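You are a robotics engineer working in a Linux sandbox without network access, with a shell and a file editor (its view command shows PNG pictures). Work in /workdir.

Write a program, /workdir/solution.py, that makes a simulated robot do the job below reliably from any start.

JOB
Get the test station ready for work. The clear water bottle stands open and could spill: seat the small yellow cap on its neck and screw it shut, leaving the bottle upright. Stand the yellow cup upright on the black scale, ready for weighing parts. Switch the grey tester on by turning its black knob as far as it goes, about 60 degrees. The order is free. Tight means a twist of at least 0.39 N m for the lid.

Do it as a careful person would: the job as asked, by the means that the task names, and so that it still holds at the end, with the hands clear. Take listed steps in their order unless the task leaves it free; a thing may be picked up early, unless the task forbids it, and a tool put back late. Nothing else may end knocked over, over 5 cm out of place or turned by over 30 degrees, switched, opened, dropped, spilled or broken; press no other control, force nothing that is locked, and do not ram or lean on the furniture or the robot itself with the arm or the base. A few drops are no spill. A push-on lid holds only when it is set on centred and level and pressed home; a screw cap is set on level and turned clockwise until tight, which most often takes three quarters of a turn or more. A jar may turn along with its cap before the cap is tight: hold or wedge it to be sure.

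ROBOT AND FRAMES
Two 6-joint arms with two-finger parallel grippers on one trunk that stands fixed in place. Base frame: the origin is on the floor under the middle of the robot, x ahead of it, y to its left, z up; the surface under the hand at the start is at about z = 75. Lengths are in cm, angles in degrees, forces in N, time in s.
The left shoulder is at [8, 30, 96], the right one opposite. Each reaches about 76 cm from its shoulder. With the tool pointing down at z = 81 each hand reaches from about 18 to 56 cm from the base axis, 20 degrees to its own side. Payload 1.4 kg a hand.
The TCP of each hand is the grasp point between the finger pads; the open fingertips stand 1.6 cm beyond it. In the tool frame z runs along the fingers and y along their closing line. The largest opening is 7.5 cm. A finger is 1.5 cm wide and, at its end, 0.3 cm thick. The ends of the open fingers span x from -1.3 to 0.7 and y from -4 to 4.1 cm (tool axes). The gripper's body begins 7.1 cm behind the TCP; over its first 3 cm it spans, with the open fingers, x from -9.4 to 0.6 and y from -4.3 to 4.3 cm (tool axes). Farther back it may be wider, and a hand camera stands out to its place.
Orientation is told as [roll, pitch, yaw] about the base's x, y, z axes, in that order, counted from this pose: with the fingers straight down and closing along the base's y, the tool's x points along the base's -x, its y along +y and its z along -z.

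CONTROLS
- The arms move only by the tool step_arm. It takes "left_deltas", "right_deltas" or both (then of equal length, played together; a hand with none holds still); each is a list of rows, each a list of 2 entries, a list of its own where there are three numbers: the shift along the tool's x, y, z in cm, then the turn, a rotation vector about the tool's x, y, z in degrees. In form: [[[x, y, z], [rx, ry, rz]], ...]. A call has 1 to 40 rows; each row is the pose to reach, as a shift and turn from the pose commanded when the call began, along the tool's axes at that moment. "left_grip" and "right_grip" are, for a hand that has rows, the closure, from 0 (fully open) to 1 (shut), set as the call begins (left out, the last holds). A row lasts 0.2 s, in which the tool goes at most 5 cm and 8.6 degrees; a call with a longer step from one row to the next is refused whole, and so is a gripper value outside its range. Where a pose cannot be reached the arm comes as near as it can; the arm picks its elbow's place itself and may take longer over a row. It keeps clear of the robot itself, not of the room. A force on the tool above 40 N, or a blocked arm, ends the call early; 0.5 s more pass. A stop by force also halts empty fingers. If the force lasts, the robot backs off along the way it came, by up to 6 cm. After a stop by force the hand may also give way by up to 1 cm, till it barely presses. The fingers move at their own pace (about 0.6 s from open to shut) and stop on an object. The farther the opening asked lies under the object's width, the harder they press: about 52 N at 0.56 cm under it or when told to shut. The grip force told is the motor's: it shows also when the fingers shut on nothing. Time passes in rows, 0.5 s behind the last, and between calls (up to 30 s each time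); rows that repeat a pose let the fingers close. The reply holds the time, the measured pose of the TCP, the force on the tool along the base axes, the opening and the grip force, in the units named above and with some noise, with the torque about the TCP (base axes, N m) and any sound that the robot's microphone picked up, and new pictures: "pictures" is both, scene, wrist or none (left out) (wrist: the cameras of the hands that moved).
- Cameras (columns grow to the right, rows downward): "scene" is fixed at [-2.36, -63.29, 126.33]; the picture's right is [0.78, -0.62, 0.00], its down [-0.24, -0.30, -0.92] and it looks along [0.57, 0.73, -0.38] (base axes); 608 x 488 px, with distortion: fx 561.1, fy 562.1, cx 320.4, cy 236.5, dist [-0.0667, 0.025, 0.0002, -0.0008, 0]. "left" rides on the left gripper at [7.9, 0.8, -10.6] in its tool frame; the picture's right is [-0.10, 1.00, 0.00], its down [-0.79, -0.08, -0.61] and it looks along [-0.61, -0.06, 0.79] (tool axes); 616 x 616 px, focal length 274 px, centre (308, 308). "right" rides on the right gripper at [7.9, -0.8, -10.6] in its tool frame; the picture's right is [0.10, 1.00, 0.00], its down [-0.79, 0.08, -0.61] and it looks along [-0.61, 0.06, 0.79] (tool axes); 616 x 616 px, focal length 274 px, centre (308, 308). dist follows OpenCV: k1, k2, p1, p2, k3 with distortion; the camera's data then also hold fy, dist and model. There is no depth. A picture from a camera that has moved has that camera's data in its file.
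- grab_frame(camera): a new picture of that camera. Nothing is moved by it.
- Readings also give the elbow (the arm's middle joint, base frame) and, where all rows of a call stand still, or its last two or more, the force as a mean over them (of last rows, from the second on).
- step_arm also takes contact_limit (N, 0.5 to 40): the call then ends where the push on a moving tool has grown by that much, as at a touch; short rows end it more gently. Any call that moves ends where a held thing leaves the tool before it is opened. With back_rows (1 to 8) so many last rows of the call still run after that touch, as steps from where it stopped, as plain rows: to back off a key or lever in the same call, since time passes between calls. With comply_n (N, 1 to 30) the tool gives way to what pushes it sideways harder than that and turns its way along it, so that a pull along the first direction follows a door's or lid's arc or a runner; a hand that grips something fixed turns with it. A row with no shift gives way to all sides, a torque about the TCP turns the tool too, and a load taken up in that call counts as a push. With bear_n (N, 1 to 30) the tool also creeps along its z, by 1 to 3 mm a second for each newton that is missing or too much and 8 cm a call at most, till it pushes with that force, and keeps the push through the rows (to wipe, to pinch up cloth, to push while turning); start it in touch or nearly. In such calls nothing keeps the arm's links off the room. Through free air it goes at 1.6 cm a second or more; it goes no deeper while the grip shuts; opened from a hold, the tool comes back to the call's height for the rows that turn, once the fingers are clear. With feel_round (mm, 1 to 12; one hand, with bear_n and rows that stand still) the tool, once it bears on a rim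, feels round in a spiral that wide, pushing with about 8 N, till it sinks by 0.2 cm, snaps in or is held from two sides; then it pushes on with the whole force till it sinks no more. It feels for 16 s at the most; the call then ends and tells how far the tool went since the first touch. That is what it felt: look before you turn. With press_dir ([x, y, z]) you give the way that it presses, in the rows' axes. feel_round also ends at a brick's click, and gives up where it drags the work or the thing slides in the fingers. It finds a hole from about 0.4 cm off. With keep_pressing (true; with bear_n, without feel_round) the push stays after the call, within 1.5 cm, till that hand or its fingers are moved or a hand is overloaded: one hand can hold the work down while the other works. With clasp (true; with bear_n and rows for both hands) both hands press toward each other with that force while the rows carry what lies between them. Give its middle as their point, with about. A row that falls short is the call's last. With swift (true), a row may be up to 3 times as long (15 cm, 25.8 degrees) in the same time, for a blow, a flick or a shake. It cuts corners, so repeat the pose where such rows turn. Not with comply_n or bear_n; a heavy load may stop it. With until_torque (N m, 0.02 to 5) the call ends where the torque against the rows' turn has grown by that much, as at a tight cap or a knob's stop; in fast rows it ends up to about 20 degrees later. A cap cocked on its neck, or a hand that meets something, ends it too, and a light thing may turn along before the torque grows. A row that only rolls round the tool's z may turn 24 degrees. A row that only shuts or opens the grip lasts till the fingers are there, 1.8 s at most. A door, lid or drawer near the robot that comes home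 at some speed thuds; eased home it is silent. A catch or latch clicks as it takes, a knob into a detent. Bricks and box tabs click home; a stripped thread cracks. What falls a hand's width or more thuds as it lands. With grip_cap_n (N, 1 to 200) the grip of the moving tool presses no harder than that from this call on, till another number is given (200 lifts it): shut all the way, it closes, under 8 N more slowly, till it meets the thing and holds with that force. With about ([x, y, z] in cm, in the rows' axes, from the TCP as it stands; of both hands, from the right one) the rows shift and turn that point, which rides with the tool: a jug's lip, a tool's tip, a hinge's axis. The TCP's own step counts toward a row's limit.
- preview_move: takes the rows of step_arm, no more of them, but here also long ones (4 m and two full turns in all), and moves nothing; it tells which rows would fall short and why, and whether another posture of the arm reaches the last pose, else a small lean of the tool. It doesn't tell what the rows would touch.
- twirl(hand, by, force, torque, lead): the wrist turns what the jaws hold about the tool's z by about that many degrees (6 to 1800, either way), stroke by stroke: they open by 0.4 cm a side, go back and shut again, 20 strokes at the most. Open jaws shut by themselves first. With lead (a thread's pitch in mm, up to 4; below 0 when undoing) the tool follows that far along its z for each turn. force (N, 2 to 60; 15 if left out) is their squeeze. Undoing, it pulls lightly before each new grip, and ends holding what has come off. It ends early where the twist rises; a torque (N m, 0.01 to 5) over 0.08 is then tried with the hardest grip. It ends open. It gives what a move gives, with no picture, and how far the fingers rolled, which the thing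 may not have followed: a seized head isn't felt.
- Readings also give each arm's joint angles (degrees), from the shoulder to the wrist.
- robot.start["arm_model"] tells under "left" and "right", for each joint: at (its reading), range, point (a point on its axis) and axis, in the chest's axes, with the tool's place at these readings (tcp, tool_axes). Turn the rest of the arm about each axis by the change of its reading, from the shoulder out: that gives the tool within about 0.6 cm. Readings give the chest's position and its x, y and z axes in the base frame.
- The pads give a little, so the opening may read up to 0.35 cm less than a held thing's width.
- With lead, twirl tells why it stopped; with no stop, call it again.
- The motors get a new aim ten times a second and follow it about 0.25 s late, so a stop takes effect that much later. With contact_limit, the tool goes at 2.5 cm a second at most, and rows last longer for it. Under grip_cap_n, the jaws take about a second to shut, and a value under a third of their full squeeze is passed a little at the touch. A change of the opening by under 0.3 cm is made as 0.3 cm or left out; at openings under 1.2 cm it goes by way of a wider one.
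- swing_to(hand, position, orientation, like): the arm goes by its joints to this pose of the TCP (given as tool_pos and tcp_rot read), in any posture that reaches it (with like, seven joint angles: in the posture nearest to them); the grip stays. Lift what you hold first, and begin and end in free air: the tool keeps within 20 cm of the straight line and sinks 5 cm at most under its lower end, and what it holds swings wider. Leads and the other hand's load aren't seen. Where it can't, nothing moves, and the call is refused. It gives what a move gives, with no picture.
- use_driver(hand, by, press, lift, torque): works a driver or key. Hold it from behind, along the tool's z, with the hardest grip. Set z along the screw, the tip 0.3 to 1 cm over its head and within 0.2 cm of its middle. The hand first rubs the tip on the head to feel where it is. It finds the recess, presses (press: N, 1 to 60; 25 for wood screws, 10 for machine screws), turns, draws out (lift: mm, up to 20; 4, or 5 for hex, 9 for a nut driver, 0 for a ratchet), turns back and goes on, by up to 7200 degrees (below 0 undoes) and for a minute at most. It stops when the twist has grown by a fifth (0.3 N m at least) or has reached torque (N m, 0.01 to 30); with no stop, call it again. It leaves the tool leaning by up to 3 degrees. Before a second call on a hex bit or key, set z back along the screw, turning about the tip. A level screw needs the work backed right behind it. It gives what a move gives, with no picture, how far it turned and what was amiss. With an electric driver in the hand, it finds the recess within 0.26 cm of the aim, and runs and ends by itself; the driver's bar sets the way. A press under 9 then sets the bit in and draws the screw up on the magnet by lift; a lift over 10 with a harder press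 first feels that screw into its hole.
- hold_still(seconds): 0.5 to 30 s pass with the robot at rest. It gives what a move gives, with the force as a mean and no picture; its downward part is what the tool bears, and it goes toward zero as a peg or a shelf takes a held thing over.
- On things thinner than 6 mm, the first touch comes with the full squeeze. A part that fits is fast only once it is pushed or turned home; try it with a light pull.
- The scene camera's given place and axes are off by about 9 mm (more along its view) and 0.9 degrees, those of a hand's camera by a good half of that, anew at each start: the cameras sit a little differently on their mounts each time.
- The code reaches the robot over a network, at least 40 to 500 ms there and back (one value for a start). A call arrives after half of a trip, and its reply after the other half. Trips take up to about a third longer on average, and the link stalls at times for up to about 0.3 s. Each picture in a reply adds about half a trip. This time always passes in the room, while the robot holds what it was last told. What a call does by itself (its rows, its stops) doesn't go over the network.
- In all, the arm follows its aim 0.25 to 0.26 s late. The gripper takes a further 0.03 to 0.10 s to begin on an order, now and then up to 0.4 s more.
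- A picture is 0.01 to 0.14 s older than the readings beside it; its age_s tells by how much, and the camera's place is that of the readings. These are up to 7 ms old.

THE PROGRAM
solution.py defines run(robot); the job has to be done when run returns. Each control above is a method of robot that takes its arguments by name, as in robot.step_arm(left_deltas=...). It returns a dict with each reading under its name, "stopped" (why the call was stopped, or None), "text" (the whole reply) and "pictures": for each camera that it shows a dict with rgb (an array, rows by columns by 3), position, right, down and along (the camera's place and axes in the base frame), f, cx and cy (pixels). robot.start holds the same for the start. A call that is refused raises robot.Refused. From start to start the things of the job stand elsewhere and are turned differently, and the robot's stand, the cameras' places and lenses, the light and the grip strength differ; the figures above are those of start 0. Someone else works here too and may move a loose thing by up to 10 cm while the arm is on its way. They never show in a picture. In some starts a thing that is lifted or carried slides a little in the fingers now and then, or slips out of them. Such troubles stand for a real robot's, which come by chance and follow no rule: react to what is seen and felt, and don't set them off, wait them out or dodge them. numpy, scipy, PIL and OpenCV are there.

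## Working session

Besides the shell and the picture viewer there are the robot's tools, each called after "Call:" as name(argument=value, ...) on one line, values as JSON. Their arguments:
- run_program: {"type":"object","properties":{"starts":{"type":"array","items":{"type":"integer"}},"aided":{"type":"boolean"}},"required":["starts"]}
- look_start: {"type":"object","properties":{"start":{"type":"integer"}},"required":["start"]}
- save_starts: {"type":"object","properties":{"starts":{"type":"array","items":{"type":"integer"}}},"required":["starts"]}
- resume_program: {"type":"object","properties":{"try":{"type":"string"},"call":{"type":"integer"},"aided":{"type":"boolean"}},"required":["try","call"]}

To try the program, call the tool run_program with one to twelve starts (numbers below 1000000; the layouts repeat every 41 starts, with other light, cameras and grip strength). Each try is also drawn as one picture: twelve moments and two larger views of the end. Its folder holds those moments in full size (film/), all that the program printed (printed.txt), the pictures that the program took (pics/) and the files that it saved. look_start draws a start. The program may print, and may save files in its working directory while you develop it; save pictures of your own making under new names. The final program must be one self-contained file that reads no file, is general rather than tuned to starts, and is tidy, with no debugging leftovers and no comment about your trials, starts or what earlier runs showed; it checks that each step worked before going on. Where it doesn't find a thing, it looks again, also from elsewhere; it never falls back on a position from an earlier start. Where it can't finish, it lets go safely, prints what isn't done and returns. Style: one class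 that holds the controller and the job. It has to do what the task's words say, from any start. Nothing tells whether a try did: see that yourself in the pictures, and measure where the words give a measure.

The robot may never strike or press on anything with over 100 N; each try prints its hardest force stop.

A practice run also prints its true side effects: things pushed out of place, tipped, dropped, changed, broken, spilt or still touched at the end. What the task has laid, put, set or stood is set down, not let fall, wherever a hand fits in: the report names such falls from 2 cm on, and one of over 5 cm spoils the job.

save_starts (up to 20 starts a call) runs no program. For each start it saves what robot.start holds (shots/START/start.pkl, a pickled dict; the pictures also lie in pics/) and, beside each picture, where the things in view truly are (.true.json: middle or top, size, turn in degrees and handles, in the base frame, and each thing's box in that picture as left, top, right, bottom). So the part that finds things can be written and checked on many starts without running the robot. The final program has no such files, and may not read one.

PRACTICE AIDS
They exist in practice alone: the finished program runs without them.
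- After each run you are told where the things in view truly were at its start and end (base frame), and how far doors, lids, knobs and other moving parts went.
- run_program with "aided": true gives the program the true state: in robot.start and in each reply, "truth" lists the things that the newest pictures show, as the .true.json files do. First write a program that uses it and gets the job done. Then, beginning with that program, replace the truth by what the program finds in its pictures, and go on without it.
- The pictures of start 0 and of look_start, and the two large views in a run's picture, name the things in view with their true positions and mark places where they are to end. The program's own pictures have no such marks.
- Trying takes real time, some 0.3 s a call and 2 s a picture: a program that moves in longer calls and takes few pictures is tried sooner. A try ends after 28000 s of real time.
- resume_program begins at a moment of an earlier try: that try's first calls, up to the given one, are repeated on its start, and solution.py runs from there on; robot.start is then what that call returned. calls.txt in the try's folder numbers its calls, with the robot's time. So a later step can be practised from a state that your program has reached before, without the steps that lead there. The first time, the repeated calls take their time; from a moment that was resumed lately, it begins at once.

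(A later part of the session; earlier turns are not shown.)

Call:
run_program(starts=[850149,665476,967950,642182,640049,738344,933457,957160,887210,811015,912778,904402], aided=false)

```text
start 850149: the program ran to its end; ended at 356 s after 177 calls; force stops 0; side effects: none; picture: runs/050_start850149/film.png
truly, at the start (base frame, cm): plastic cup middle [42.4, 0.1, 80.0], turned -147.0 degrees; bench scale pan top [62.8, -23.2, 76.8], turned -135.0 degrees; tester power knob middle [74.2, -6.6, 79.0], turned to 0.0 degrees (shut 0.0, open 60.0); water bottle middle [52.0, 12.0, 85.6], turned 142.0 degrees; rubber stamp middle [43.8, -39.6, 78.9], turned -125.0 degrees; batch card middle [33.9, -32.5, 75.1], turned -131.0 degrees; marker pen middle [49.5, -32.5, 75.9], turned -50.0 degrees; test switch lever middle [42.5, -21.2, 75.3], turned to -0.0 degrees (shut 0.0, open 16.0); test switch middle [43.5, -20.2, 75.3], turned -135.0 degrees; bench scale tare button middle [51.5, -19.7, 76.9], slid to -0.0 (shut 0.0, open 0.2); sponge middle [38.2, -49.5, 76.6]; ink pad middle [25.3, -42.6, 75.8], turned -135.0 degrees; bench scale middle [61.5, -21.9, 75.9], turned -135.0 degrees; switch wire middle [54.2, -10.7, 75.1]; switch wire middle [52.9, -9.4, 75.1]; lid middle [62.9, 20.5, 75.6], turned -135.0 degrees
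truly, at the end (base frame, cm): plastic cup middle [63.8, -23.1, 81.8], turned -177.0 degrees; bench scale pan top [62.8, -23.2, 76.8], turned -135.0 degrees; tester power knob middle [74.2, -6.6, 79.0], turned to 60.0 degrees (shut 0.0, open 60.0); water bottle middle [52.2, 12.0, 85.6], turned 138.0 degrees; ink pad middle [25.3, -42.6, 75.8], turned -135.0 degrees; batch card middle [33.9, -32.5, 75.1], turned -131.0 degrees; rubber stamp middle [43.8, -39.6, 78.9], turned -125.0 degrees; sponge middle [38.2, -49.5, 76.6]; pliers middle [24.0, -54.0, 75.8], turned -40.0 degrees; marker pen middle [49.5, -32.5, 75.9], turned -50.0 degrees; lid middle [52.2, 12.0, 96.0], turned -22.0 degrees; test switch lever middle [42.5, -21.2, 75.3], turned to -0.0 degrees (shut 0.0, open 16.0); test switch middle [43.5, -20.2, 75.3], turned -135.0 degrees; bench scale tare button middle [51.5, -19.7, 76.9], slid to -0.0 (shut 0.0, open 0.2); parts bin middle [49.1, -66.1, 81.2], turned -135.0 degrees; parts bin middle [61.9, -53.4, 81.2], turned -135.0 degrees
truly, parts that move: tester power knob turns from 0 (shut) to 60 (open) degrees: 0 at the start, 0 to 60 on the way, 60 at the end; test switch lever turns from 0 (shut) to 16 (open) degrees: -0 at the start, -0 to -0 on the way, -0 at the end; bench scale tare button slides from 0 (shut) to 2 (open) mm: -0 at the start, -0 to -0 on the way, -0 at the end; tenth switch lever turns from 0 (shut) to 16 (open) degrees: -0 at the start, -0 to -0 on the way, -0 at the end
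Trouble: the cup is not where it was.
The cap is home, with a twist of 0.69 N m.
The test station is ready.

start 665476: the program ran to its end; ended at 386 s after 180 calls; force stops 0; side effects: none; picture: runs/050_start665476/film.png
truly, at the start (base frame, cm): plastic cup middle [31.7, -14.3, 80.0], turned -67.0 degrees; bench scale pan top [66.3, -26.7, 76.8], turned -135.0 degrees; tester power knob middle [77.7, -10.1, 79.0], turned to 0.0 degrees (shut 0.0, open 60.0); water bottle middle [58.2, 4.2, 85.6], turned 75.0 degrees; batch card middle [37.5, -36.1, 75.1], turned -131.0 degrees; test switch lever middle [46.0, -24.7, 75.3], turned to -0.0 degrees (shut 0.0, open 16.0); test switch middle [47.0, -23.7, 75.3], turned -135.0 degrees; rubber stamp middle [47.4, -43.1, 78.9], turned -125.0 degrees; marker pen middle [53.0, -36.1, 75.9], turned -50.0 degrees; bench scale tare button middle [55.1, -23.3, 76.9], slid to -0.0 (shut 0.0, open 0.2); ink pad middle [28.8, -46.1, 75.8], turned -135.0 degrees; sponge middle [41.7, -53.0, 76.6]; switch wire middle [56.4, -12.9, 75.1]; switch wire middle [57.8, -14.2, 75.1]; bench scale middle [65.1, -25.5, 75.9], turned -135.0 degrees; lid middle [66.5, 17.0, 75.6], turned -135.0 degrees
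truly, at the end (base frame, cm): plastic cup middle [67.2, -26.8, 81.8], turned -136.0 degrees; bench scale pan top [66.3, -26.7, 76.8], turned -135.0 degrees; tester power knob middle [77.7, -10.1, 79.0], turned to 60.0 degrees (shut 0.0, open 60.0); water bottle middle [58.3, 4.2, 85.6], turned 74.0 degrees; ink pad middle [28.8, -46.1, 75.8], turned -135.0 degrees; batch card middle [37.5, -36.1, 75.1], turned -131.0 degrees; rubber stamp middle [47.4, -43.1, 78.9], turned -125.0 degrees; sponge middle [41.7, -53.0, 76.6]; pliers middle [27.5, -57.6, 75.8], turned -40.0 degrees; test switch lever middle [46.0, -24.7, 75.3], turned to -0.0 degrees (shut 0.0, open 16.0); test switch middle [47.0, -23.7, 75.3], turned -135.0 degrees; marker pen middle [53.0, -36.1, 75.9], turned -50.0 degrees; bench scale tare button middle [55.1, -23.3, 76.9], slid to -0.0 (shut 0.0, open 0.2); lid middle [58.3, 4.2, 96.0], turned -28.0 degrees
truly, parts that move: tester power knob turns from 0 (shut) to 60 (open) degrees: 0 at the start, 0 to 60 on the way, 60 at the end; test switch lever turns from 0 (shut) to 16 (open) degrees: -0 at the start, -0 to -0 on the way, -0 at the end; bench scale tare button slides from 0 (shut) to 2 (open) mm: -0 at the start, -0 to -0 on the way, -0 at the end; top bench pedestal drawer slides from 0 (shut) to 455 (open) mm: 0 at the start, 0 to 0 on the way, 0 at the end; tenth switch lever turns from 0 (shut) to 16 (open) degrees: -0 at the start, -0 to -0 on the way, -0 at the end; first switch lever turns from 0 (shut) to 16 (open) degrees: -0 at the start, -0 to -0 on the way, -0 at the end
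Trouble: the cup is not where it was.
The cap is home, with a twist of 0.81 N m.
The test station is ready.

start 967950: the program ran to its end; ended at 333 s after 174 calls; force stops 0; side effects: none; picture: runs/050_start967950/film.png
truly, at the start (base frame, cm): plastic cup middle [48.1, -13.0, 80.0], turned 150.0 degrees; bench scale pan top [62.8, -30.3, 76.8], turned -135.0 degrees; tester power knob middle [74.2, -13.7, 79.0], turned to 0.0 degrees (shut 0.0, open 60.0); water bottle middle [48.1, 3.8, 85.6], turned -11.0 degrees; test switch lever middle [42.5, -28.2, 75.3], turned to -0.0 degrees (shut 0.0, open 16.0); test switch middle [43.5, -27.3, 75.3], turned -135.0 degrees; bench scale tare button middle [51.5, -26.8, 76.9], slid to -0.0 (shut 0.0, open 0.2); batch card middle [33.9, -39.6, 75.1], turned -131.0 degrees; marker pen middle [49.5, -39.6, 75.9], turned -50.0 degrees; rubber stamp middle [43.8, -46.7, 78.9], turned -125.0 degrees; switch wire middle [52.9, -16.5, 75.1]; switch wire middle [54.2, -17.8, 75.1]; bench scale middle [61.5, -29.0, 75.9], turned -135.0 degrees; ink pad middle [25.3, -49.6, 75.8], turned -135.0 degrees; sponge middle [38.2, -56.6, 76.6]; lid middle [62.9, 13.4, 75.6], turned -135.0 degrees
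truly, at the end (base frame, cm): plastic cup middle [63.8, -30.2, 81.8], turned 130.0 degrees; bench scale pan top [62.8, -30.3, 76.8], turned -135.0 degrees; tester power knob middle [74.2, -13.7, 79.0], turned to 60.0 degrees (shut 0.0, open 60.0); water bottle middle [48.3, 3.9, 85.6], turned -11.0 degrees; batch card middle [33.9, -39.6, 75.1], turned -131.0 degrees; ink pad middle [25.3, -49.6, 75.8], turned -135.0 degrees; rubber stamp middle [43.8, -46.7, 78.9], turned -125.0 degrees; test switch lever middle [42.5, -28.2, 75.3], turned to -0.0 degrees (shut 0.0, open 16.0); test switch middle [43.5, -27.3, 75.3], turned -135.0 degrees; sponge middle [38.2, -56.6, 76.6]; marker pen middle [49.5, -39.6, 75.9], turned -50.0 degrees; bench scale tare button middle [51.5, -26.8, 76.9], slid to -0.0 (shut 0.0, open 0.2); pliers middle [24.0, -61.1, 75.8], turned -40.0 degrees; lid middle [48.3, 3.9, 96.0], turned 19.0 degrees; switch wire middle [52.9, -16.5, 75.1]; switch wire middle [54.2, -17.8, 75.1]
truly, parts that move: tester power knob turns from 0 (shut) to 60 (open) degrees: 0 at the start, 0 to 60 on the way, 60 at the end; test switch lever turns from 0 (shut) to 16 (open) degrees: -0 at the start, -0 to -0 on the way, -0 at the end; bench scale tare button slides from 0 (shut) to 2 (open) mm: -0 at the start, -0 to -0 on the way, -0 at the end; first switch lever turns from 0 (shut) to 16 (open) degrees: -0 at the start, -0 to -0 on the way, -0 at the end
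The cap is home, with a twist of 0.70 N m.
The test station is ready.

start 642182: the program ran to its end; ended at 339 s after 167 calls; force stops 0; side effects: none; picture: runs/050_start642182/film.png
truly, at the start (base frame, cm): plastic cup middle [30.3, -13.6, 80.0], turned 150.0 degrees; bench scale pan top [62.8, -23.2, 76.8], turned -135.0 degrees; tester power knob middle [74.2, -6.6, 79.0], turned to 0.0 degrees (shut 0.0, open 60.0); water bottle middle [43.3, 7.6, 85.6], turned -8.0 degrees; batch card middle [33.9, -32.5, 75.1], turned -131.0 degrees; rubber stamp middle [43.8, -39.6, 78.9], turned -125.0 degrees; test switch lever middle [42.5, -21.2, 75.3], turned to -0.0 degrees (shut 0.0, open 16.0); marker pen middle [49.5, -32.5, 75.9], turned -50.0 degrees; test switch middle [43.5, -20.2, 75.3], turned -135.0 degrees; bench scale tare button middle [51.5, -19.7, 76.9], slid to -0.0 (shut 0.0, open 0.2); sponge middle [38.2, -49.5, 76.6]; ink pad middle [25.3, -42.6, 75.8], turned -135.0 degrees; bench scale middle [61.5, -21.9, 75.9], turned -135.0 degrees; switch wire middle [54.2, -10.7, 75.1]; switch wire middle [52.9, -9.4, 75.1]; lid middle [62.9, 20.5, 75.6], turned -135.0 degrees
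truly, at the end (base frame, cm): plastic cup middle [63.6, -23.2, 81.8], turned 118.0 degrees; bench scale pan top [62.8, -23.2, 76.8], turned -135.0 degrees; tester power knob middle [74.2, -6.6, 79.0], turned to 60.0 degrees (shut 0.0, open 60.0); water bottle middle [43.5, 7.7, 85.6], turned -9.0 degrees; ink pad middle [25.3, -42.6, 75.8], turned -135.0 degrees; batch card middle [33.9, -32.5, 75.1], turned -131.0 degrees; rubber stamp middle [43.8, -39.6, 78.9], turned -125.0 degrees; sponge middle [38.2, -49.5, 76.6]; pliers middle [24.0, -54.0, 75.8], turned -40.0 degrees; lid middle [43.5, 7.7, 96.0], turned -6.0 degrees; marker pen middle [49.5, -32.5, 75.9], turned -50.0 degrees; test switch lever middle [42.5, -21.2, 75.3], turned to -0.0 degrees (shut 0.0, open 16.0); test switch middle [43.5, -20.2, 75.3], turned -135.0 degrees; bench scale tare button middle [51.5, -19.7, 76.9], slid to -0.0 (shut 0.0, open 0.2); parts bin middle [49.1, -66.1, 81.2], turned -135.0 degrees; parts bin middle [61.9, -53.4, 81.2], turned -135.0 degrees
truly, parts that move: tester power knob turns from 0 (shut) to 60 (open) degrees: 0 at the start, 0 to 60 on the way, 60 at the end; test switch lever turns from 0 (shut) to 16 (open) degrees: -0 at the start, -0 to -0 on the way, -0 at the end; bench scale tare button slides from 0 (shut) to 2 (open) mm: -0 at the start, -0 to -0 on the way, -0 at the end; tenth switch lever turns from 0 (shut) to 16 (open) degrees: -0 at the start, -0 to -0 on the way, -0 at the end; first switch lever turns from 0 (shut) to 16 (open) degrees: -0 at the start, -0 to -0 on the way, -0 at the end
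The cap is home, with a twist of 0.77 N m.
The test station is ready.

start 640049: the program ran to its end; ended at 349 s after 171 calls; force stops 0; side effects: none; picture: runs/050_start640049/film.png
truly, at the start (base frame, cm): plastic cup middle [37.9, -2.3, 80.0], turned -169.0 degrees; bench scale pan top [62.8, -23.2, 76.8], turned -135.0 degrees; tester power knob middle [74.2, -6.6, 79.0], turned to 0.0 degrees (shut 0.0, open 60.0); water bottle middle [42.8, 7.8, 85.6], turned 40.0 degrees; batch card middle [33.9, -32.5, 75.1], turned -131.0 degrees; rubber stamp middle [43.8, -39.6, 78.9], turned -125.0 degrees; marker pen middle [49.5, -32.5, 75.9], turned -50.0 degrees; test switch lever middle [42.5, -21.2, 75.3], turned to -0.0 degrees (shut 0.0, open 16.0); test switch middle [43.5, -20.2, 75.3], turned -135.0 degrees; bench scale tare button middle [51.5, -19.7, 76.9], slid to -0.0 (shut 0.0, open 0.2); sponge middle [38.2, -49.5, 76.6]; ink pad middle [25.3, -42.6, 75.8], turned -135.0 degrees; bench scale middle [61.5, -21.9, 75.9], turned -135.0 degrees; switch wire middle [54.2, -10.7, 75.1]; switch wire middle [52.9, -9.4, 75.1]; lid middle [62.9, 20.5, 75.6], turned -135.0 degrees
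truly, at the end (base frame, cm): plastic cup middle [63.5, -23.3, 81.8], turned 172.0 degrees; bench scale pan top [62.8, -23.2, 76.8], turned -135.0 degrees; tester power knob middle [74.2, -6.6, 79.0], turned to 60.0 degrees (shut 0.0, open 60.0); water bottle middle [42.9, 8.0, 85.6], turned 33.0 degrees; ink pad middle [25.3, -42.6, 75.8], turned -135.0 degrees; batch card middle [33.9, -32.5, 75.1], turned -131.0 degrees; rubber stamp middle [43.8, -39.6, 78.9], turned -125.0 degrees; sponge middle [38.2, -49.5, 76.6]; pliers middle [24.0, -54.0, 75.8], turned -40.0 degrees; lid middle [42.9, 8.0, 96.0], turned -6.0 degrees; marker pen middle [49.5, -32.5, 75.9], turned -50.0 degrees; test switch lever middle [42.5, -21.2, 75.3], turned to -0.0 degrees (shut 0.0, open 16.0); test switch middle [43.5, -20.2, 75.3], turned -135.0 degrees; bench scale tare button middle [51.5, -19.7, 76.9], slid to -0.0 (shut 0.0, open 0.2); parts bin middle [49.1, -66.1, 81.2], turned -135.0 degrees; parts bin middle [61.9, -53.4, 81.2], turned -135.0 degrees
truly, parts that move: tester power knob turns from 0 (shut) to 60 (open) degrees: 0 at the start, 0 to 60 on the way, 60 at the end; test switch lever turns from 0 (shut) to 16 (open) degrees: -0 at the start, -0 to -0 on the way, -0 at the end; bench scale tare button slides from 0 (shut) to 2 (open) mm: -0 at the start, -0 to -0 on the way, -0 at the end; tenth switch lever turns from 0 (shut) to 16 (open) degrees: -0 at the start, -0 to -0 on the way, -0 at the end; first switch lever turns from 0 (shut) to 16 (open) degrees: -0 at the start, -0 to -0 on the way, -0 at the end
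The cap is home, with a twist of 0.68 N m.
The test station is ready.

start 738344: the program ran to its end; ended at 413 s after 173 calls; force stops 0; side effects: none; picture: runs/050_start738344/film.png
truly, at the start (base frame, cm): plastic cup middle [26.0, -12.7, 80.0], turned -69.0 degrees; bench scale pan top [59.3, -26.7, 76.8], turned -135.0 degrees; tester power knob middle [70.7, -10.1, 79.0], turned to 0.0 degrees (shut 0.0, open 60.0); water bottle middle [50.7, 24.0, 85.6], turned -68.0 degrees; test switch lever middle [39.0, -24.7, 75.3], turned to -0.0 degrees (shut 0.0, open 16.0); test switch middle [39.9, -23.7, 75.3], turned -135.0 degrees; marker pen middle [46.0, -36.1, 75.9], turned -50.0 degrees; bench scale tare button middle [48.0, -23.3, 76.9], slid to -0.0 (shut 0.0, open 0.2); rubber stamp middle [40.3, -43.1, 78.9], turned -125.0 degrees; batch card middle [30.4, -36.1, 75.1], turned -131.0 degrees; bench scale middle [58.0, -25.5, 75.9], turned -135.0 degrees; switch wire middle [50.7, -14.2, 75.1]; switch wire middle [49.4, -12.9, 75.1]; sponge middle [34.6, -53.0, 76.6]; ink pad middle [21.8, -46.1, 75.8], turned -135.0 degrees; lid middle [59.4, 17.0, 75.6], turned -135.0 degrees
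truly, at the end (base frame, cm): plastic cup middle [60.2, -26.6, 81.8], turned -124.0 degrees; bench scale pan top [59.3, -26.7, 76.8], turned -135.0 degrees; tester power knob middle [70.7, -10.1, 79.0], turned to 60.0 degrees (shut 0.0, open 60.0); water bottle middle [50.8, 24.0, 85.6], turned -69.0 degrees; lid middle [50.8, 24.0, 96.0], turned -99.0 degrees; rubber stamp middle [40.3, -43.1, 78.9], turned -125.0 degrees; batch card middle [30.4, -36.1, 75.1], turned -131.0 degrees; ink pad middle [21.8, -46.1, 75.8], turned -135.0 degrees; sponge middle [34.6, -53.0, 76.6]; marker pen middle [46.0, -36.1, 75.9], turned -50.0 degrees; test switch lever middle [39.0, -24.7, 75.3], turned to -0.0 degrees (shut 0.0, open 16.0); test switch middle [39.9, -23.7, 75.3], turned -135.0 degrees; pliers middle [20.4, -57.6, 75.8], turned -40.0 degrees; bench scale tare button middle [48.0, -23.3, 76.9], slid to -0.0 (shut 0.0, open 0.2); bench scale middle [58.0, -25.5, 75.9], turned -135.0 degrees; switch wire middle [50.7, -14.2, 75.1]
truly, parts that move: tester power knob turns from 0 (shut) to 60 (open) degrees: 0 at the start, 0 to 60 on the way, 60 at the end; test switch lever turns from 0 (shut) to 16 (open) degrees: -0 at the start, -0 to -0 on the way, -0 at the end; bench scale tare button slides from 0 (shut) to 2 (open) mm: -0 at the start, -0 to -0 on the way, -0 at the end; tenth switch lever turns from 0 (shut) to 16 (open) degrees: -0 at the start, -0 to -0 on the way, -0 at the end; first switch lever turns from 0 (shut) to 16 (open) degrees: -0 at the start, -0 to -0 on the way, -0 at the end
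The cap is home, with a twist of 0.70 N m.
The test station is ready.

start 933457: the program ran to its end; ended at 365 s after 164 calls; force stops 0; side effects: none; picture: runs/050_start933457/film.png
truly, at the start (base frame, cm): plastic cup middle [42.8, -20.5, 80.0], turned 61.0 degrees; bench scale pan top [70.8, -2.0, 76.8], turned -90.0 degrees; tester power knob middle [67.1, 17.8, 79.0], turned to 0.0 degrees (shut 0.0, open 60.0); water bottle middle [42.6, 8.6, 85.6], turned 126.0 degrees; lid middle [40.0, 29.0, 75.6], turned -90.0 degrees; thin wire end middle [39.7, 34.8, 75.1], turned -79.0 degrees; plug block middle [56.7, 33.8, 75.7], turned -91.0 degrees; batch card middle [57.0, -29.0, 75.1], turned -86.0 degrees; switch wire middle [38.6, 47.3, 75.1]; ink pad middle [58.0, -42.2, 75.8], turned -90.0 degrees; plug block middle [60.3, 34.3, 75.4], turned -86.0 degrees; black wire middle [57.4, 41.1, 75.3]; tenth switch lever middle [41.1, 51.9, 75.3], turned to -0.0 degrees (shut 0.0, open 16.0); test switch middle [55.0, -13.5, 75.3], turned -90.0 degrees; red wire middle [59.1, 41.4, 75.3]; first switch lever middle [35.0, 52.1, 75.3], turned to -0.0 degrees (shut 0.0, open 16.0)
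truly, at the end (base frame, cm): plastic cup middle [67.4, -3.5, 81.8], turned 104.0 degrees; bench scale pan top [70.8, -2.0, 76.8], turned -90.0 degrees; tester power knob middle [67.1, 17.8, 79.0], turned to 60.0 degrees (shut 0.0, open 60.0); water bottle middle [42.9, 8.8, 85.6], turned 121.0 degrees; switch wire middle [38.6, 47.3, 75.1]; micro switch middle [35.0, 53.5, 75.3], turned -90.0 degrees; lid middle [42.9, 8.8, 96.0], turned 33.0 degrees; micro switch middle [41.1, 53.2, 75.4], turned -91.0 degrees; ink pad middle [58.0, -42.2, 75.8], turned -90.0 degrees; plug block middle [56.7, 33.8, 75.7], turned -91.0 degrees; black wire middle [57.4, 41.1, 75.3]; switch wire middle [38.2, 65.3, 75.1]; batch card middle [57.0, -29.0, 75.1], turned -86.0 degrees; switch wire middle [42.0, 64.4, 75.2]; red wire middle [59.1, 41.4, 75.3]; switch wire middle [40.8, 65.7, 75.3]
truly, parts that move: tester power knob turns from 0 (shut) to 60 (open) degrees: 0 at the start, 0 to 60 on the way, 60 at the end; tenth switch lever turns from 0 (shut) to 16 (open) degrees: -0 at the start, -0 to -0 on the way, -0 at the end; first switch lever turns from 0 (shut) to 16 (open) degrees: -0 at the start, -0 to -0 on the way, -0 at the end; bench scale tare button slides from 0 (shut) to 2 (open) mm: -0 at the start, -0 to -0 on the way, -0 at the end; test switch lever turns from 0 (shut) to 16 (open) degrees: -0 at the start, -0 to -0 on the way, -0 at the end
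The cap is home, with a twist of 0.71 N m.
The test station is ready.

start 957160: the program ran to its end; ended at 345 s after 171 calls; force stops 0; side effects: none; picture: runs/050_start957160/film.png
truly, at the start (base frame, cm): plastic cup middle [36.8, -0.1, 80.0], turned 21.0 degrees; bench scale pan top [59.3, -26.7, 76.8], turned -135.0 degrees; tester power knob middle [70.7, -10.1, 79.0], turned to 0.0 degrees (shut 0.0, open 60.0); water bottle middle [45.5, 7.1, 85.6], turned 5.0 degrees; test switch lever middle [39.0, -24.7, 75.3], turned to -0.0 degrees (shut 0.0, open 16.0); test switch middle [39.9, -23.7, 75.3], turned -135.0 degrees; marker pen middle [46.0, -36.1, 75.9], turned -50.0 degrees; bench scale tare button middle [48.0, -23.3, 76.9], slid to -0.0 (shut 0.0, open 0.2); rubber stamp middle [40.3, -43.1, 78.9], turned -125.0 degrees; batch card middle [30.4, -36.1, 75.1], turned -131.0 degrees; bench scale middle [58.0, -25.5, 75.9], turned -135.0 degrees; switch wire middle [50.7, -14.2, 75.1]; switch wire middle [49.4, -12.9, 75.1]; sponge middle [34.6, -53.0, 76.6]; lid middle [59.4, 17.0, 75.6], turned -135.0 degrees; ink pad middle [21.8, -46.1, 75.8], turned -135.0 degrees
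truly, at the end (base frame, cm): plastic cup middle [60.2, -26.8, 81.8], turned -19.0 degrees; bench scale pan top [59.3, -26.7, 76.8], turned -135.0 degrees; tester power knob middle [70.7, -10.1, 79.0], turned to 60.0 degrees (shut 0.0, open 60.0); water bottle middle [45.8, 7.2, 85.6], turned 2.0 degrees; rubber stamp middle [40.3, -43.1, 78.9], turned -125.0 degrees; batch card middle [30.4, -36.1, 75.1], turned -131.0 degrees; ink pad middle [21.8, -46.1, 75.8], turned -135.0 degrees; sponge middle [34.6, -53.0, 76.6]; marker pen middle [46.0, -36.1, 75.9], turned -50.0 degrees; test switch lever middle [39.0, -24.7, 75.3], turned to -0.0 degrees (shut 0.0, open 16.0); test switch middle [39.9, -23.7, 75.3], turned -135.0 degrees; lid middle [45.8, 7.2, 96.0], turned 16.0 degrees; pliers middle [20.4, -57.6, 75.8], turned -40.0 degrees; bench scale tare button middle [48.0, -23.3, 76.9], slid to -0.0 (shut 0.0, open 0.2); bench scale middle [58.0, -25.5, 75.9], turned -135.0 degrees; switch wire middle [50.7, -14.2, 75.1]
truly, parts that move: tester power knob turns from 0 (shut) to 60 (open) degrees: 0 at the start, 0 to 60 on the way, 60 at the end; test switch lever turns from 0 (shut) to 16 (open) degrees: -0 at the start, -0 to -0 on the way, -0 at the end; bench scale tare button slides from 0 (shut) to 2 (open) mm: -0 at the start, -0 to -0 on the way, -0 at the end
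The cap is home, with a twist of 0.65 N m.
The test station is ready.

start 887210: the program ran to its end; ended at 349 s after 175 calls; force stops 0; side effects: none; picture: runs/050_start887210/film.png
truly, at the start (base frame, cm): plastic cup middle [43.2, -3.6, 80.0], turned 76.0 degrees; bench scale pan top [59.3, -26.7, 76.8], turned -135.0 degrees; tester power knob middle [70.7, -10.1, 79.0], turned to 0.0 degrees (shut 0.0, open 60.0); water bottle middle [52.3, 7.6, 85.6], turned -50.0 degrees; test switch lever middle [39.0, -24.7, 75.3], turned to -0.0 degrees (shut 0.0, open 16.0); test switch middle [39.9, -23.7, 75.3], turned -135.0 degrees; marker pen middle [46.0, -36.1, 75.9], turned -50.0 degrees; bench scale tare button middle [48.0, -23.3, 76.9], slid to -0.0 (shut 0.0, open 0.2); rubber stamp middle [40.3, -43.1, 78.9], turned -125.0 degrees; batch card middle [30.4, -36.1, 75.1], turned -131.0 degrees; bench scale middle [58.0, -25.5, 75.9], turned -135.0 degrees; switch wire middle [50.7, -14.2, 75.1]; switch wire middle [49.4, -12.9, 75.1]; sponge middle [34.6, -53.0, 76.6]; lid middle [59.4, 17.0, 75.6], turned -135.0 degrees; ink pad middle [21.8, -46.1, 75.8], turned -135.0 degrees
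truly, at the end (base frame, cm): plastic cup middle [60.0, -26.5, 81.8], turned 53.0 degrees; bench scale pan top [59.3, -26.7, 76.8], turned -135.0 degrees; tester power knob middle [70.7, -10.1, 79.0], turned to 60.0 degrees (shut 0.0, open 60.0); water bottle middle [52.4, 7.5, 85.6], turned -52.0 degrees; rubber stamp middle [40.3, -43.1, 78.9], turned -125.0 degrees; batch card middle [30.4, -36.1, 75.1], turned -131.0 degrees; ink pad middle [21.8, -46.1, 75.8], turned -135.0 degrees; sponge middle [34.6, -53.0, 76.6]; marker pen middle [46.0, -36.1, 75.9], turned -50.0 degrees; test switch lever middle [39.0, -24.7, 75.3], turned to -0.0 degrees (shut 0.0, open 16.0); test switch middle [39.9, -23.7, 75.3], turned -135.0 degrees; bench scale tare button middle [48.0, -23.3, 76.9], slid to -0.0 (shut 0.0, open 0.2); pliers middle [20.4, -57.6, 75.8], turned -40.0 degrees; lid middle [52.4, 7.5, 96.0], turned 20.0 degrees; bench scale middle [58.0, -25.5, 75.9], turned -135.0 degrees; switch wire middle [50.7, -14.2, 75.1]
truly, parts that move: tester power knob turns from 0 (shut) to 60 (open) degrees: 0 at the start, 0 to 60 on the way, 60 at the end; test switch lever turns from 0 (shut) to 16 (open) degrees: -0 at the start, -0 to -0 on the way, -0 at the end; bench scale tare button slides from 0 (shut) to 2 (open) mm: -0 at the start, -0 to -0 on the way, -0 at the end
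The cap is home, with a twist of 0.70 N m.
The test station is ready.

start 811015: the program ran to its end; ended at 383 s after 171 calls; force stops 0; side effects: none; picture: runs/050_start811015/film.png
truly, at the start (base frame, cm): plastic cup middle [33.9, -20.9, 80.0], turned 48.0 degrees; bench scale pan top [62.8, -23.2, 76.8], turned -135.0 degrees; tester power knob middle [74.2, -6.6, 79.0], turned to 0.0 degrees (shut 0.0, open 60.0); water bottle middle [53.5, 27.8, 85.6], turned -38.0 degrees; batch card middle [33.9, -32.5, 75.1], turned -131.0 degrees; rubber stamp middle [43.8, -39.6, 78.9], turned -125.0 degrees; test switch lever middle [42.5, -21.2, 75.3], turned to -0.0 degrees (shut 0.0, open 16.0); marker pen middle [49.5, -32.5, 75.9], turned -50.0 degrees; test switch middle [43.5, -20.2, 75.3], turned -135.0 degrees; bench scale tare button middle [51.5, -19.7, 76.9], slid to -0.0 (shut 0.0, open 0.2); sponge middle [38.2, -49.5, 76.6]; ink pad middle [25.3, -42.6, 75.8], turned -135.0 degrees; bench scale middle [61.5, -21.9, 75.9], turned -135.0 degrees; switch wire middle [54.2, -10.7, 75.1]; switch wire middle [52.9, -9.4, 75.1]; lid middle [62.9, 20.5, 75.6], turned -135.0 degrees
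truly, at the end (base frame, cm): plastic cup middle [63.6, -22.7, 81.8], turned 35.0 degrees; bench scale pan top [62.8, -23.2, 76.8], turned -135.0 degrees; tester power knob middle [74.2, -6.6, 79.0], turned to 60.0 degrees (shut 0.0, open 60.0); water bottle middle [53.5, 27.6, 85.6], turned -38.0 degrees; lid middle [53.5, 27.6, 96.0], turned -99.0 degrees; ink pad middle [25.3, -42.6, 75.8], turned -135.0 degrees; batch card middle [33.9, -32.5, 75.1], turned -131.0 degrees; rubber stamp middle [43.8, -39.6, 78.9], turned -125.0 degrees; sponge middle [38.2, -49.5, 76.6]; pliers middle [24.0, -54.0, 75.8], turned -40.0 degrees; marker pen middle [49.5, -32.5, 75.9], turned -50.0 degrees; test switch lever middle [42.5, -21.2, 75.3], turned to -0.0 degrees (shut 0.0, open 16.0); test switch middle [43.5, -20.2, 75.3], turned -135.0 degrees; bench scale tare button middle [51.5, -19.7, 76.9], slid to -0.0 (shut 0.0, open 0.2); parts bin middle [49.1, -66.1, 81.2], turned -135.0 degrees; parts bin middle [61.9, -53.4, 81.2], turned -135.0 degrees
truly, parts that move: tester power knob turns from 0 (shut) to 60 (open) degrees: 0 at the start, 0 to 60 on the way, 60 at the end; test switch lever turns from 0 (shut) to 16 (open) degrees: -0 at the start, -0 to -0 on the way, -0 at the end; bench scale tare button slides from 0 (shut) to 2 (open) mm: -0 at the start, -0 to -0 on the way, -0 at the end; tenth switch lever turns from 0 (shut) to 16 (open) degrees: -0 at the start, -0 to -0 on the way, -0 at the end; first switch lever turns from 0 (shut) to 16 (open) degrees: -0 at the start, -0 to -0 on the way, -0 at the end
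The cap is home, with a twist of 0.91 N m.
The test station is ready.

start 912778: the program ran to its end; ended at 333 s after 173 calls; force stops 0; side effects: none; picture: runs/050_start912778/film.png
truly, at the start (base frame, cm): plastic cup middle [35.2, -12.0, 80.0], turned 130.0 degrees; bench scale pan top [62.8, -23.2, 76.8], turned -135.0 degrees; tester power knob middle [74.2, -6.6, 79.0], turned to 0.0 degrees (shut 0.0, open 60.0); water bottle middle [53.2, 13.9, 85.6], turned -159.0 degrees; batch card middle [33.9, -32.5, 75.1], turned -131.0 degrees; rubber stamp middle [43.8, -39.6, 78.9], turned -125.0 degrees; test switch lever middle [42.5, -21.2, 75.3], turned to -0.0 degrees (shut 0.0, open 16.0); marker pen middle [49.5, -32.5, 75.9], turned -50.0 degrees; test switch middle [43.5, -20.2, 75.3], turned -135.0 degrees; bench scale tare button middle [51.5, -19.7, 76.9], slid to -0.0 (shut 0.0, open 0.2); sponge middle [38.2, -49.5, 76.6]; ink pad middle [25.3, -42.6, 75.8], turned -135.0 degrees; bench scale middle [61.5, -21.9, 75.9], turned -135.0 degrees; switch wire middle [54.2, -10.7, 75.1]; switch wire middle [52.9, -9.4, 75.1]; lid middle [62.9, 20.5, 75.6], turned -135.0 degrees
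truly, at the end (base frame, cm): plastic cup middle [63.4, -23.0, 81.8], turned 102.0 degrees; bench scale pan top [62.8, -23.2, 76.8], turned -135.0 degrees; tester power knob middle [74.2, -6.6, 79.0], turned to 60.0 degrees (shut 0.0, open 60.0); water bottle middle [53.4, 13.9, 85.6], turned -159.0 degrees; ink pad middle [25.3, -42.6, 75.8], turned -135.0 degrees; batch card middle [33.9, -32.5, 75.1], turned -131.0 degrees; rubber stamp middle [43.8, -39.6, 78.9], turned -125.0 degrees; sponge middle [38.2, -49.5, 76.6]; pliers middle [24.0, -54.0, 75.8], turned -40.0 degrees; lid middle [53.4, 13.9, 96.0], turned 2.0 degrees; marker pen middle [49.5, -32.5, 75.9], turned -50.0 degrees; test switch lever middle [42.5, -21.2, 75.3], turned to -0.0 degrees (shut 0.0, open 16.0); test switch middle [43.5, -20.2, 75.3], turned -135.0 degrees; bench scale tare button middle [51.5, -19.7, 76.9], slid to -0.0 (shut 0.0, open 0.2); parts bin middle [49.1, -66.1, 81.2], turned -135.0 degrees; parts bin middle [61.9, -53.4, 81.2], turned -135.0 degrees
truly, parts that move: tester power knob turns from 0 (shut) to 60 (open) degrees: 0 at the start, 0 to 60 on the way, 60 at the end; test switch lever turns from 0 (shut) to 16 (open) degrees: -0 at the start, -0 to -0 on the way, -0 at the end; bench scale tare button slides from 0 (shut) to 2 (open) mm: -0 at the start, -0 to -0 on the way, -0 at the end; tenth switch lever turns from 0 (shut) to 16 (open) degrees: -0 at the start, -0 to -0 on the way, -0 at the end
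The cap is home, with a twist of 0.69 N m.
The test station is ready.

start 904402: the program ran to its end; ended at 337 s after 169 calls; force stops 0; side effects: none; picture: runs/050_start904402/film.png
truly, at the start (base frame, cm): plastic cup middle [22.4, -29.4, 80.0], turned -69.0 degrees; bench scale pan top [28.0, -65.8, 76.8], turned -180.0 degrees; tester power knob middle [47.8, -62.1, 79.0], turned to 0.0 degrees (shut 0.0, open 60.0); water bottle middle [41.4, -29.0, 85.6], turned 26.0 degrees; lid middle [59.0, -35.0, 75.6], turned -180.0 degrees; front wire end of the test switch middle [44.8, -48.1, 75.1], turned 5.0 degrees; plug block middle [63.8, -51.7, 75.7], turned 179.0 degrees; switch wire middle [30.8, -49.1, 75.1]; switch wire middle [77.3, -33.6, 75.1]; switch wire middle [30.8, -50.9, 75.1]; plug block middle [64.3, -55.3, 75.4], turned -176.0 degrees; black wire middle [71.1, -52.4, 75.3]; red wire middle [71.4, -54.1, 75.3]; plug block middle [63.8, -59.4, 75.4], turned 179.0 degrees; micro switch middle [83.5, -30.0, 75.3], turned -180.0 degrees; micro switch middle [83.2, -36.1, 75.4], turned 179.0 degrees
truly, at the end (base frame, cm): plastic cup middle [29.9, -65.7, 81.8], turned -172.0 degrees; bench scale pan top [28.0, -65.8, 76.8], turned -180.0 degrees; tester power knob middle [47.8, -62.1, 79.0], turned to 60.0 degrees (shut 0.0, open 60.0); water bottle middle [41.5, -29.1, 85.6], turned 20.0 degrees; lid middle [41.5, -29.1, 96.0], turned -85.0 degrees; switch wire middle [30.8, -49.1, 75.1]; switch wire middle [30.8, -50.9, 75.1]; bench scale tare button middle [22.5, -55.4, 76.9], slid to -0.0 (shut 0.0, open 0.2); test switch middle [16.5, -50.0, 75.3], turned -180.0 degrees; bench scale middle [28.0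, -64.0, 75.9], turned -180.0 degrees; marker pen middle [12.0, -63.0, 75.9], turned -95.0 degrees; batch card middle [1.0, -52.0, 75.1], turned -176.0 degrees
truly, parts that move: tester power knob turns from 0 (shut) to 60 (open) degrees: 0 at the start, 0 to 60 on the way, 60 at the end; bench scale tare button slides from 0 (shut) to 2 (open) mm: -0 at the start, -0 to -0 on the way, -0 at the end; top bench pedestal drawer slides from 0 (shut) to 455 (open) mm: 0 at the start, 0 to 0 on the way, 0 at the end; tenth switch lever turns from 0 (shut) to 16 (open) degrees: -0 at the start, -0 to -0 on the way, -0 at the end; first switch lever turns from 0 (shut) to 16 (open) degrees: -0 at the start, -0 to -0 on the way, -0 at the end
The cap is home, with a twist of 0.71 N m.
The test station is ready.
```

```bash
cd /workdir && ls runs | tail -15 && wc -l solution.py && md5sum solution.py && grep -n "truth\|open(\|pickle\|imwrite" solution.py | head
```

```text
049_start54031
049_start54035
049_start54036
050_start640049
050_start642182
050_start665476
050_start738344
050_start811015
050_start850149
050_start887210
050_start904402
050_start912778
050_start933457
050_start957160
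050_start967950
1589 solution.py
d24e46f83d36028de08f8f3aca5fdc39  solution.py
```

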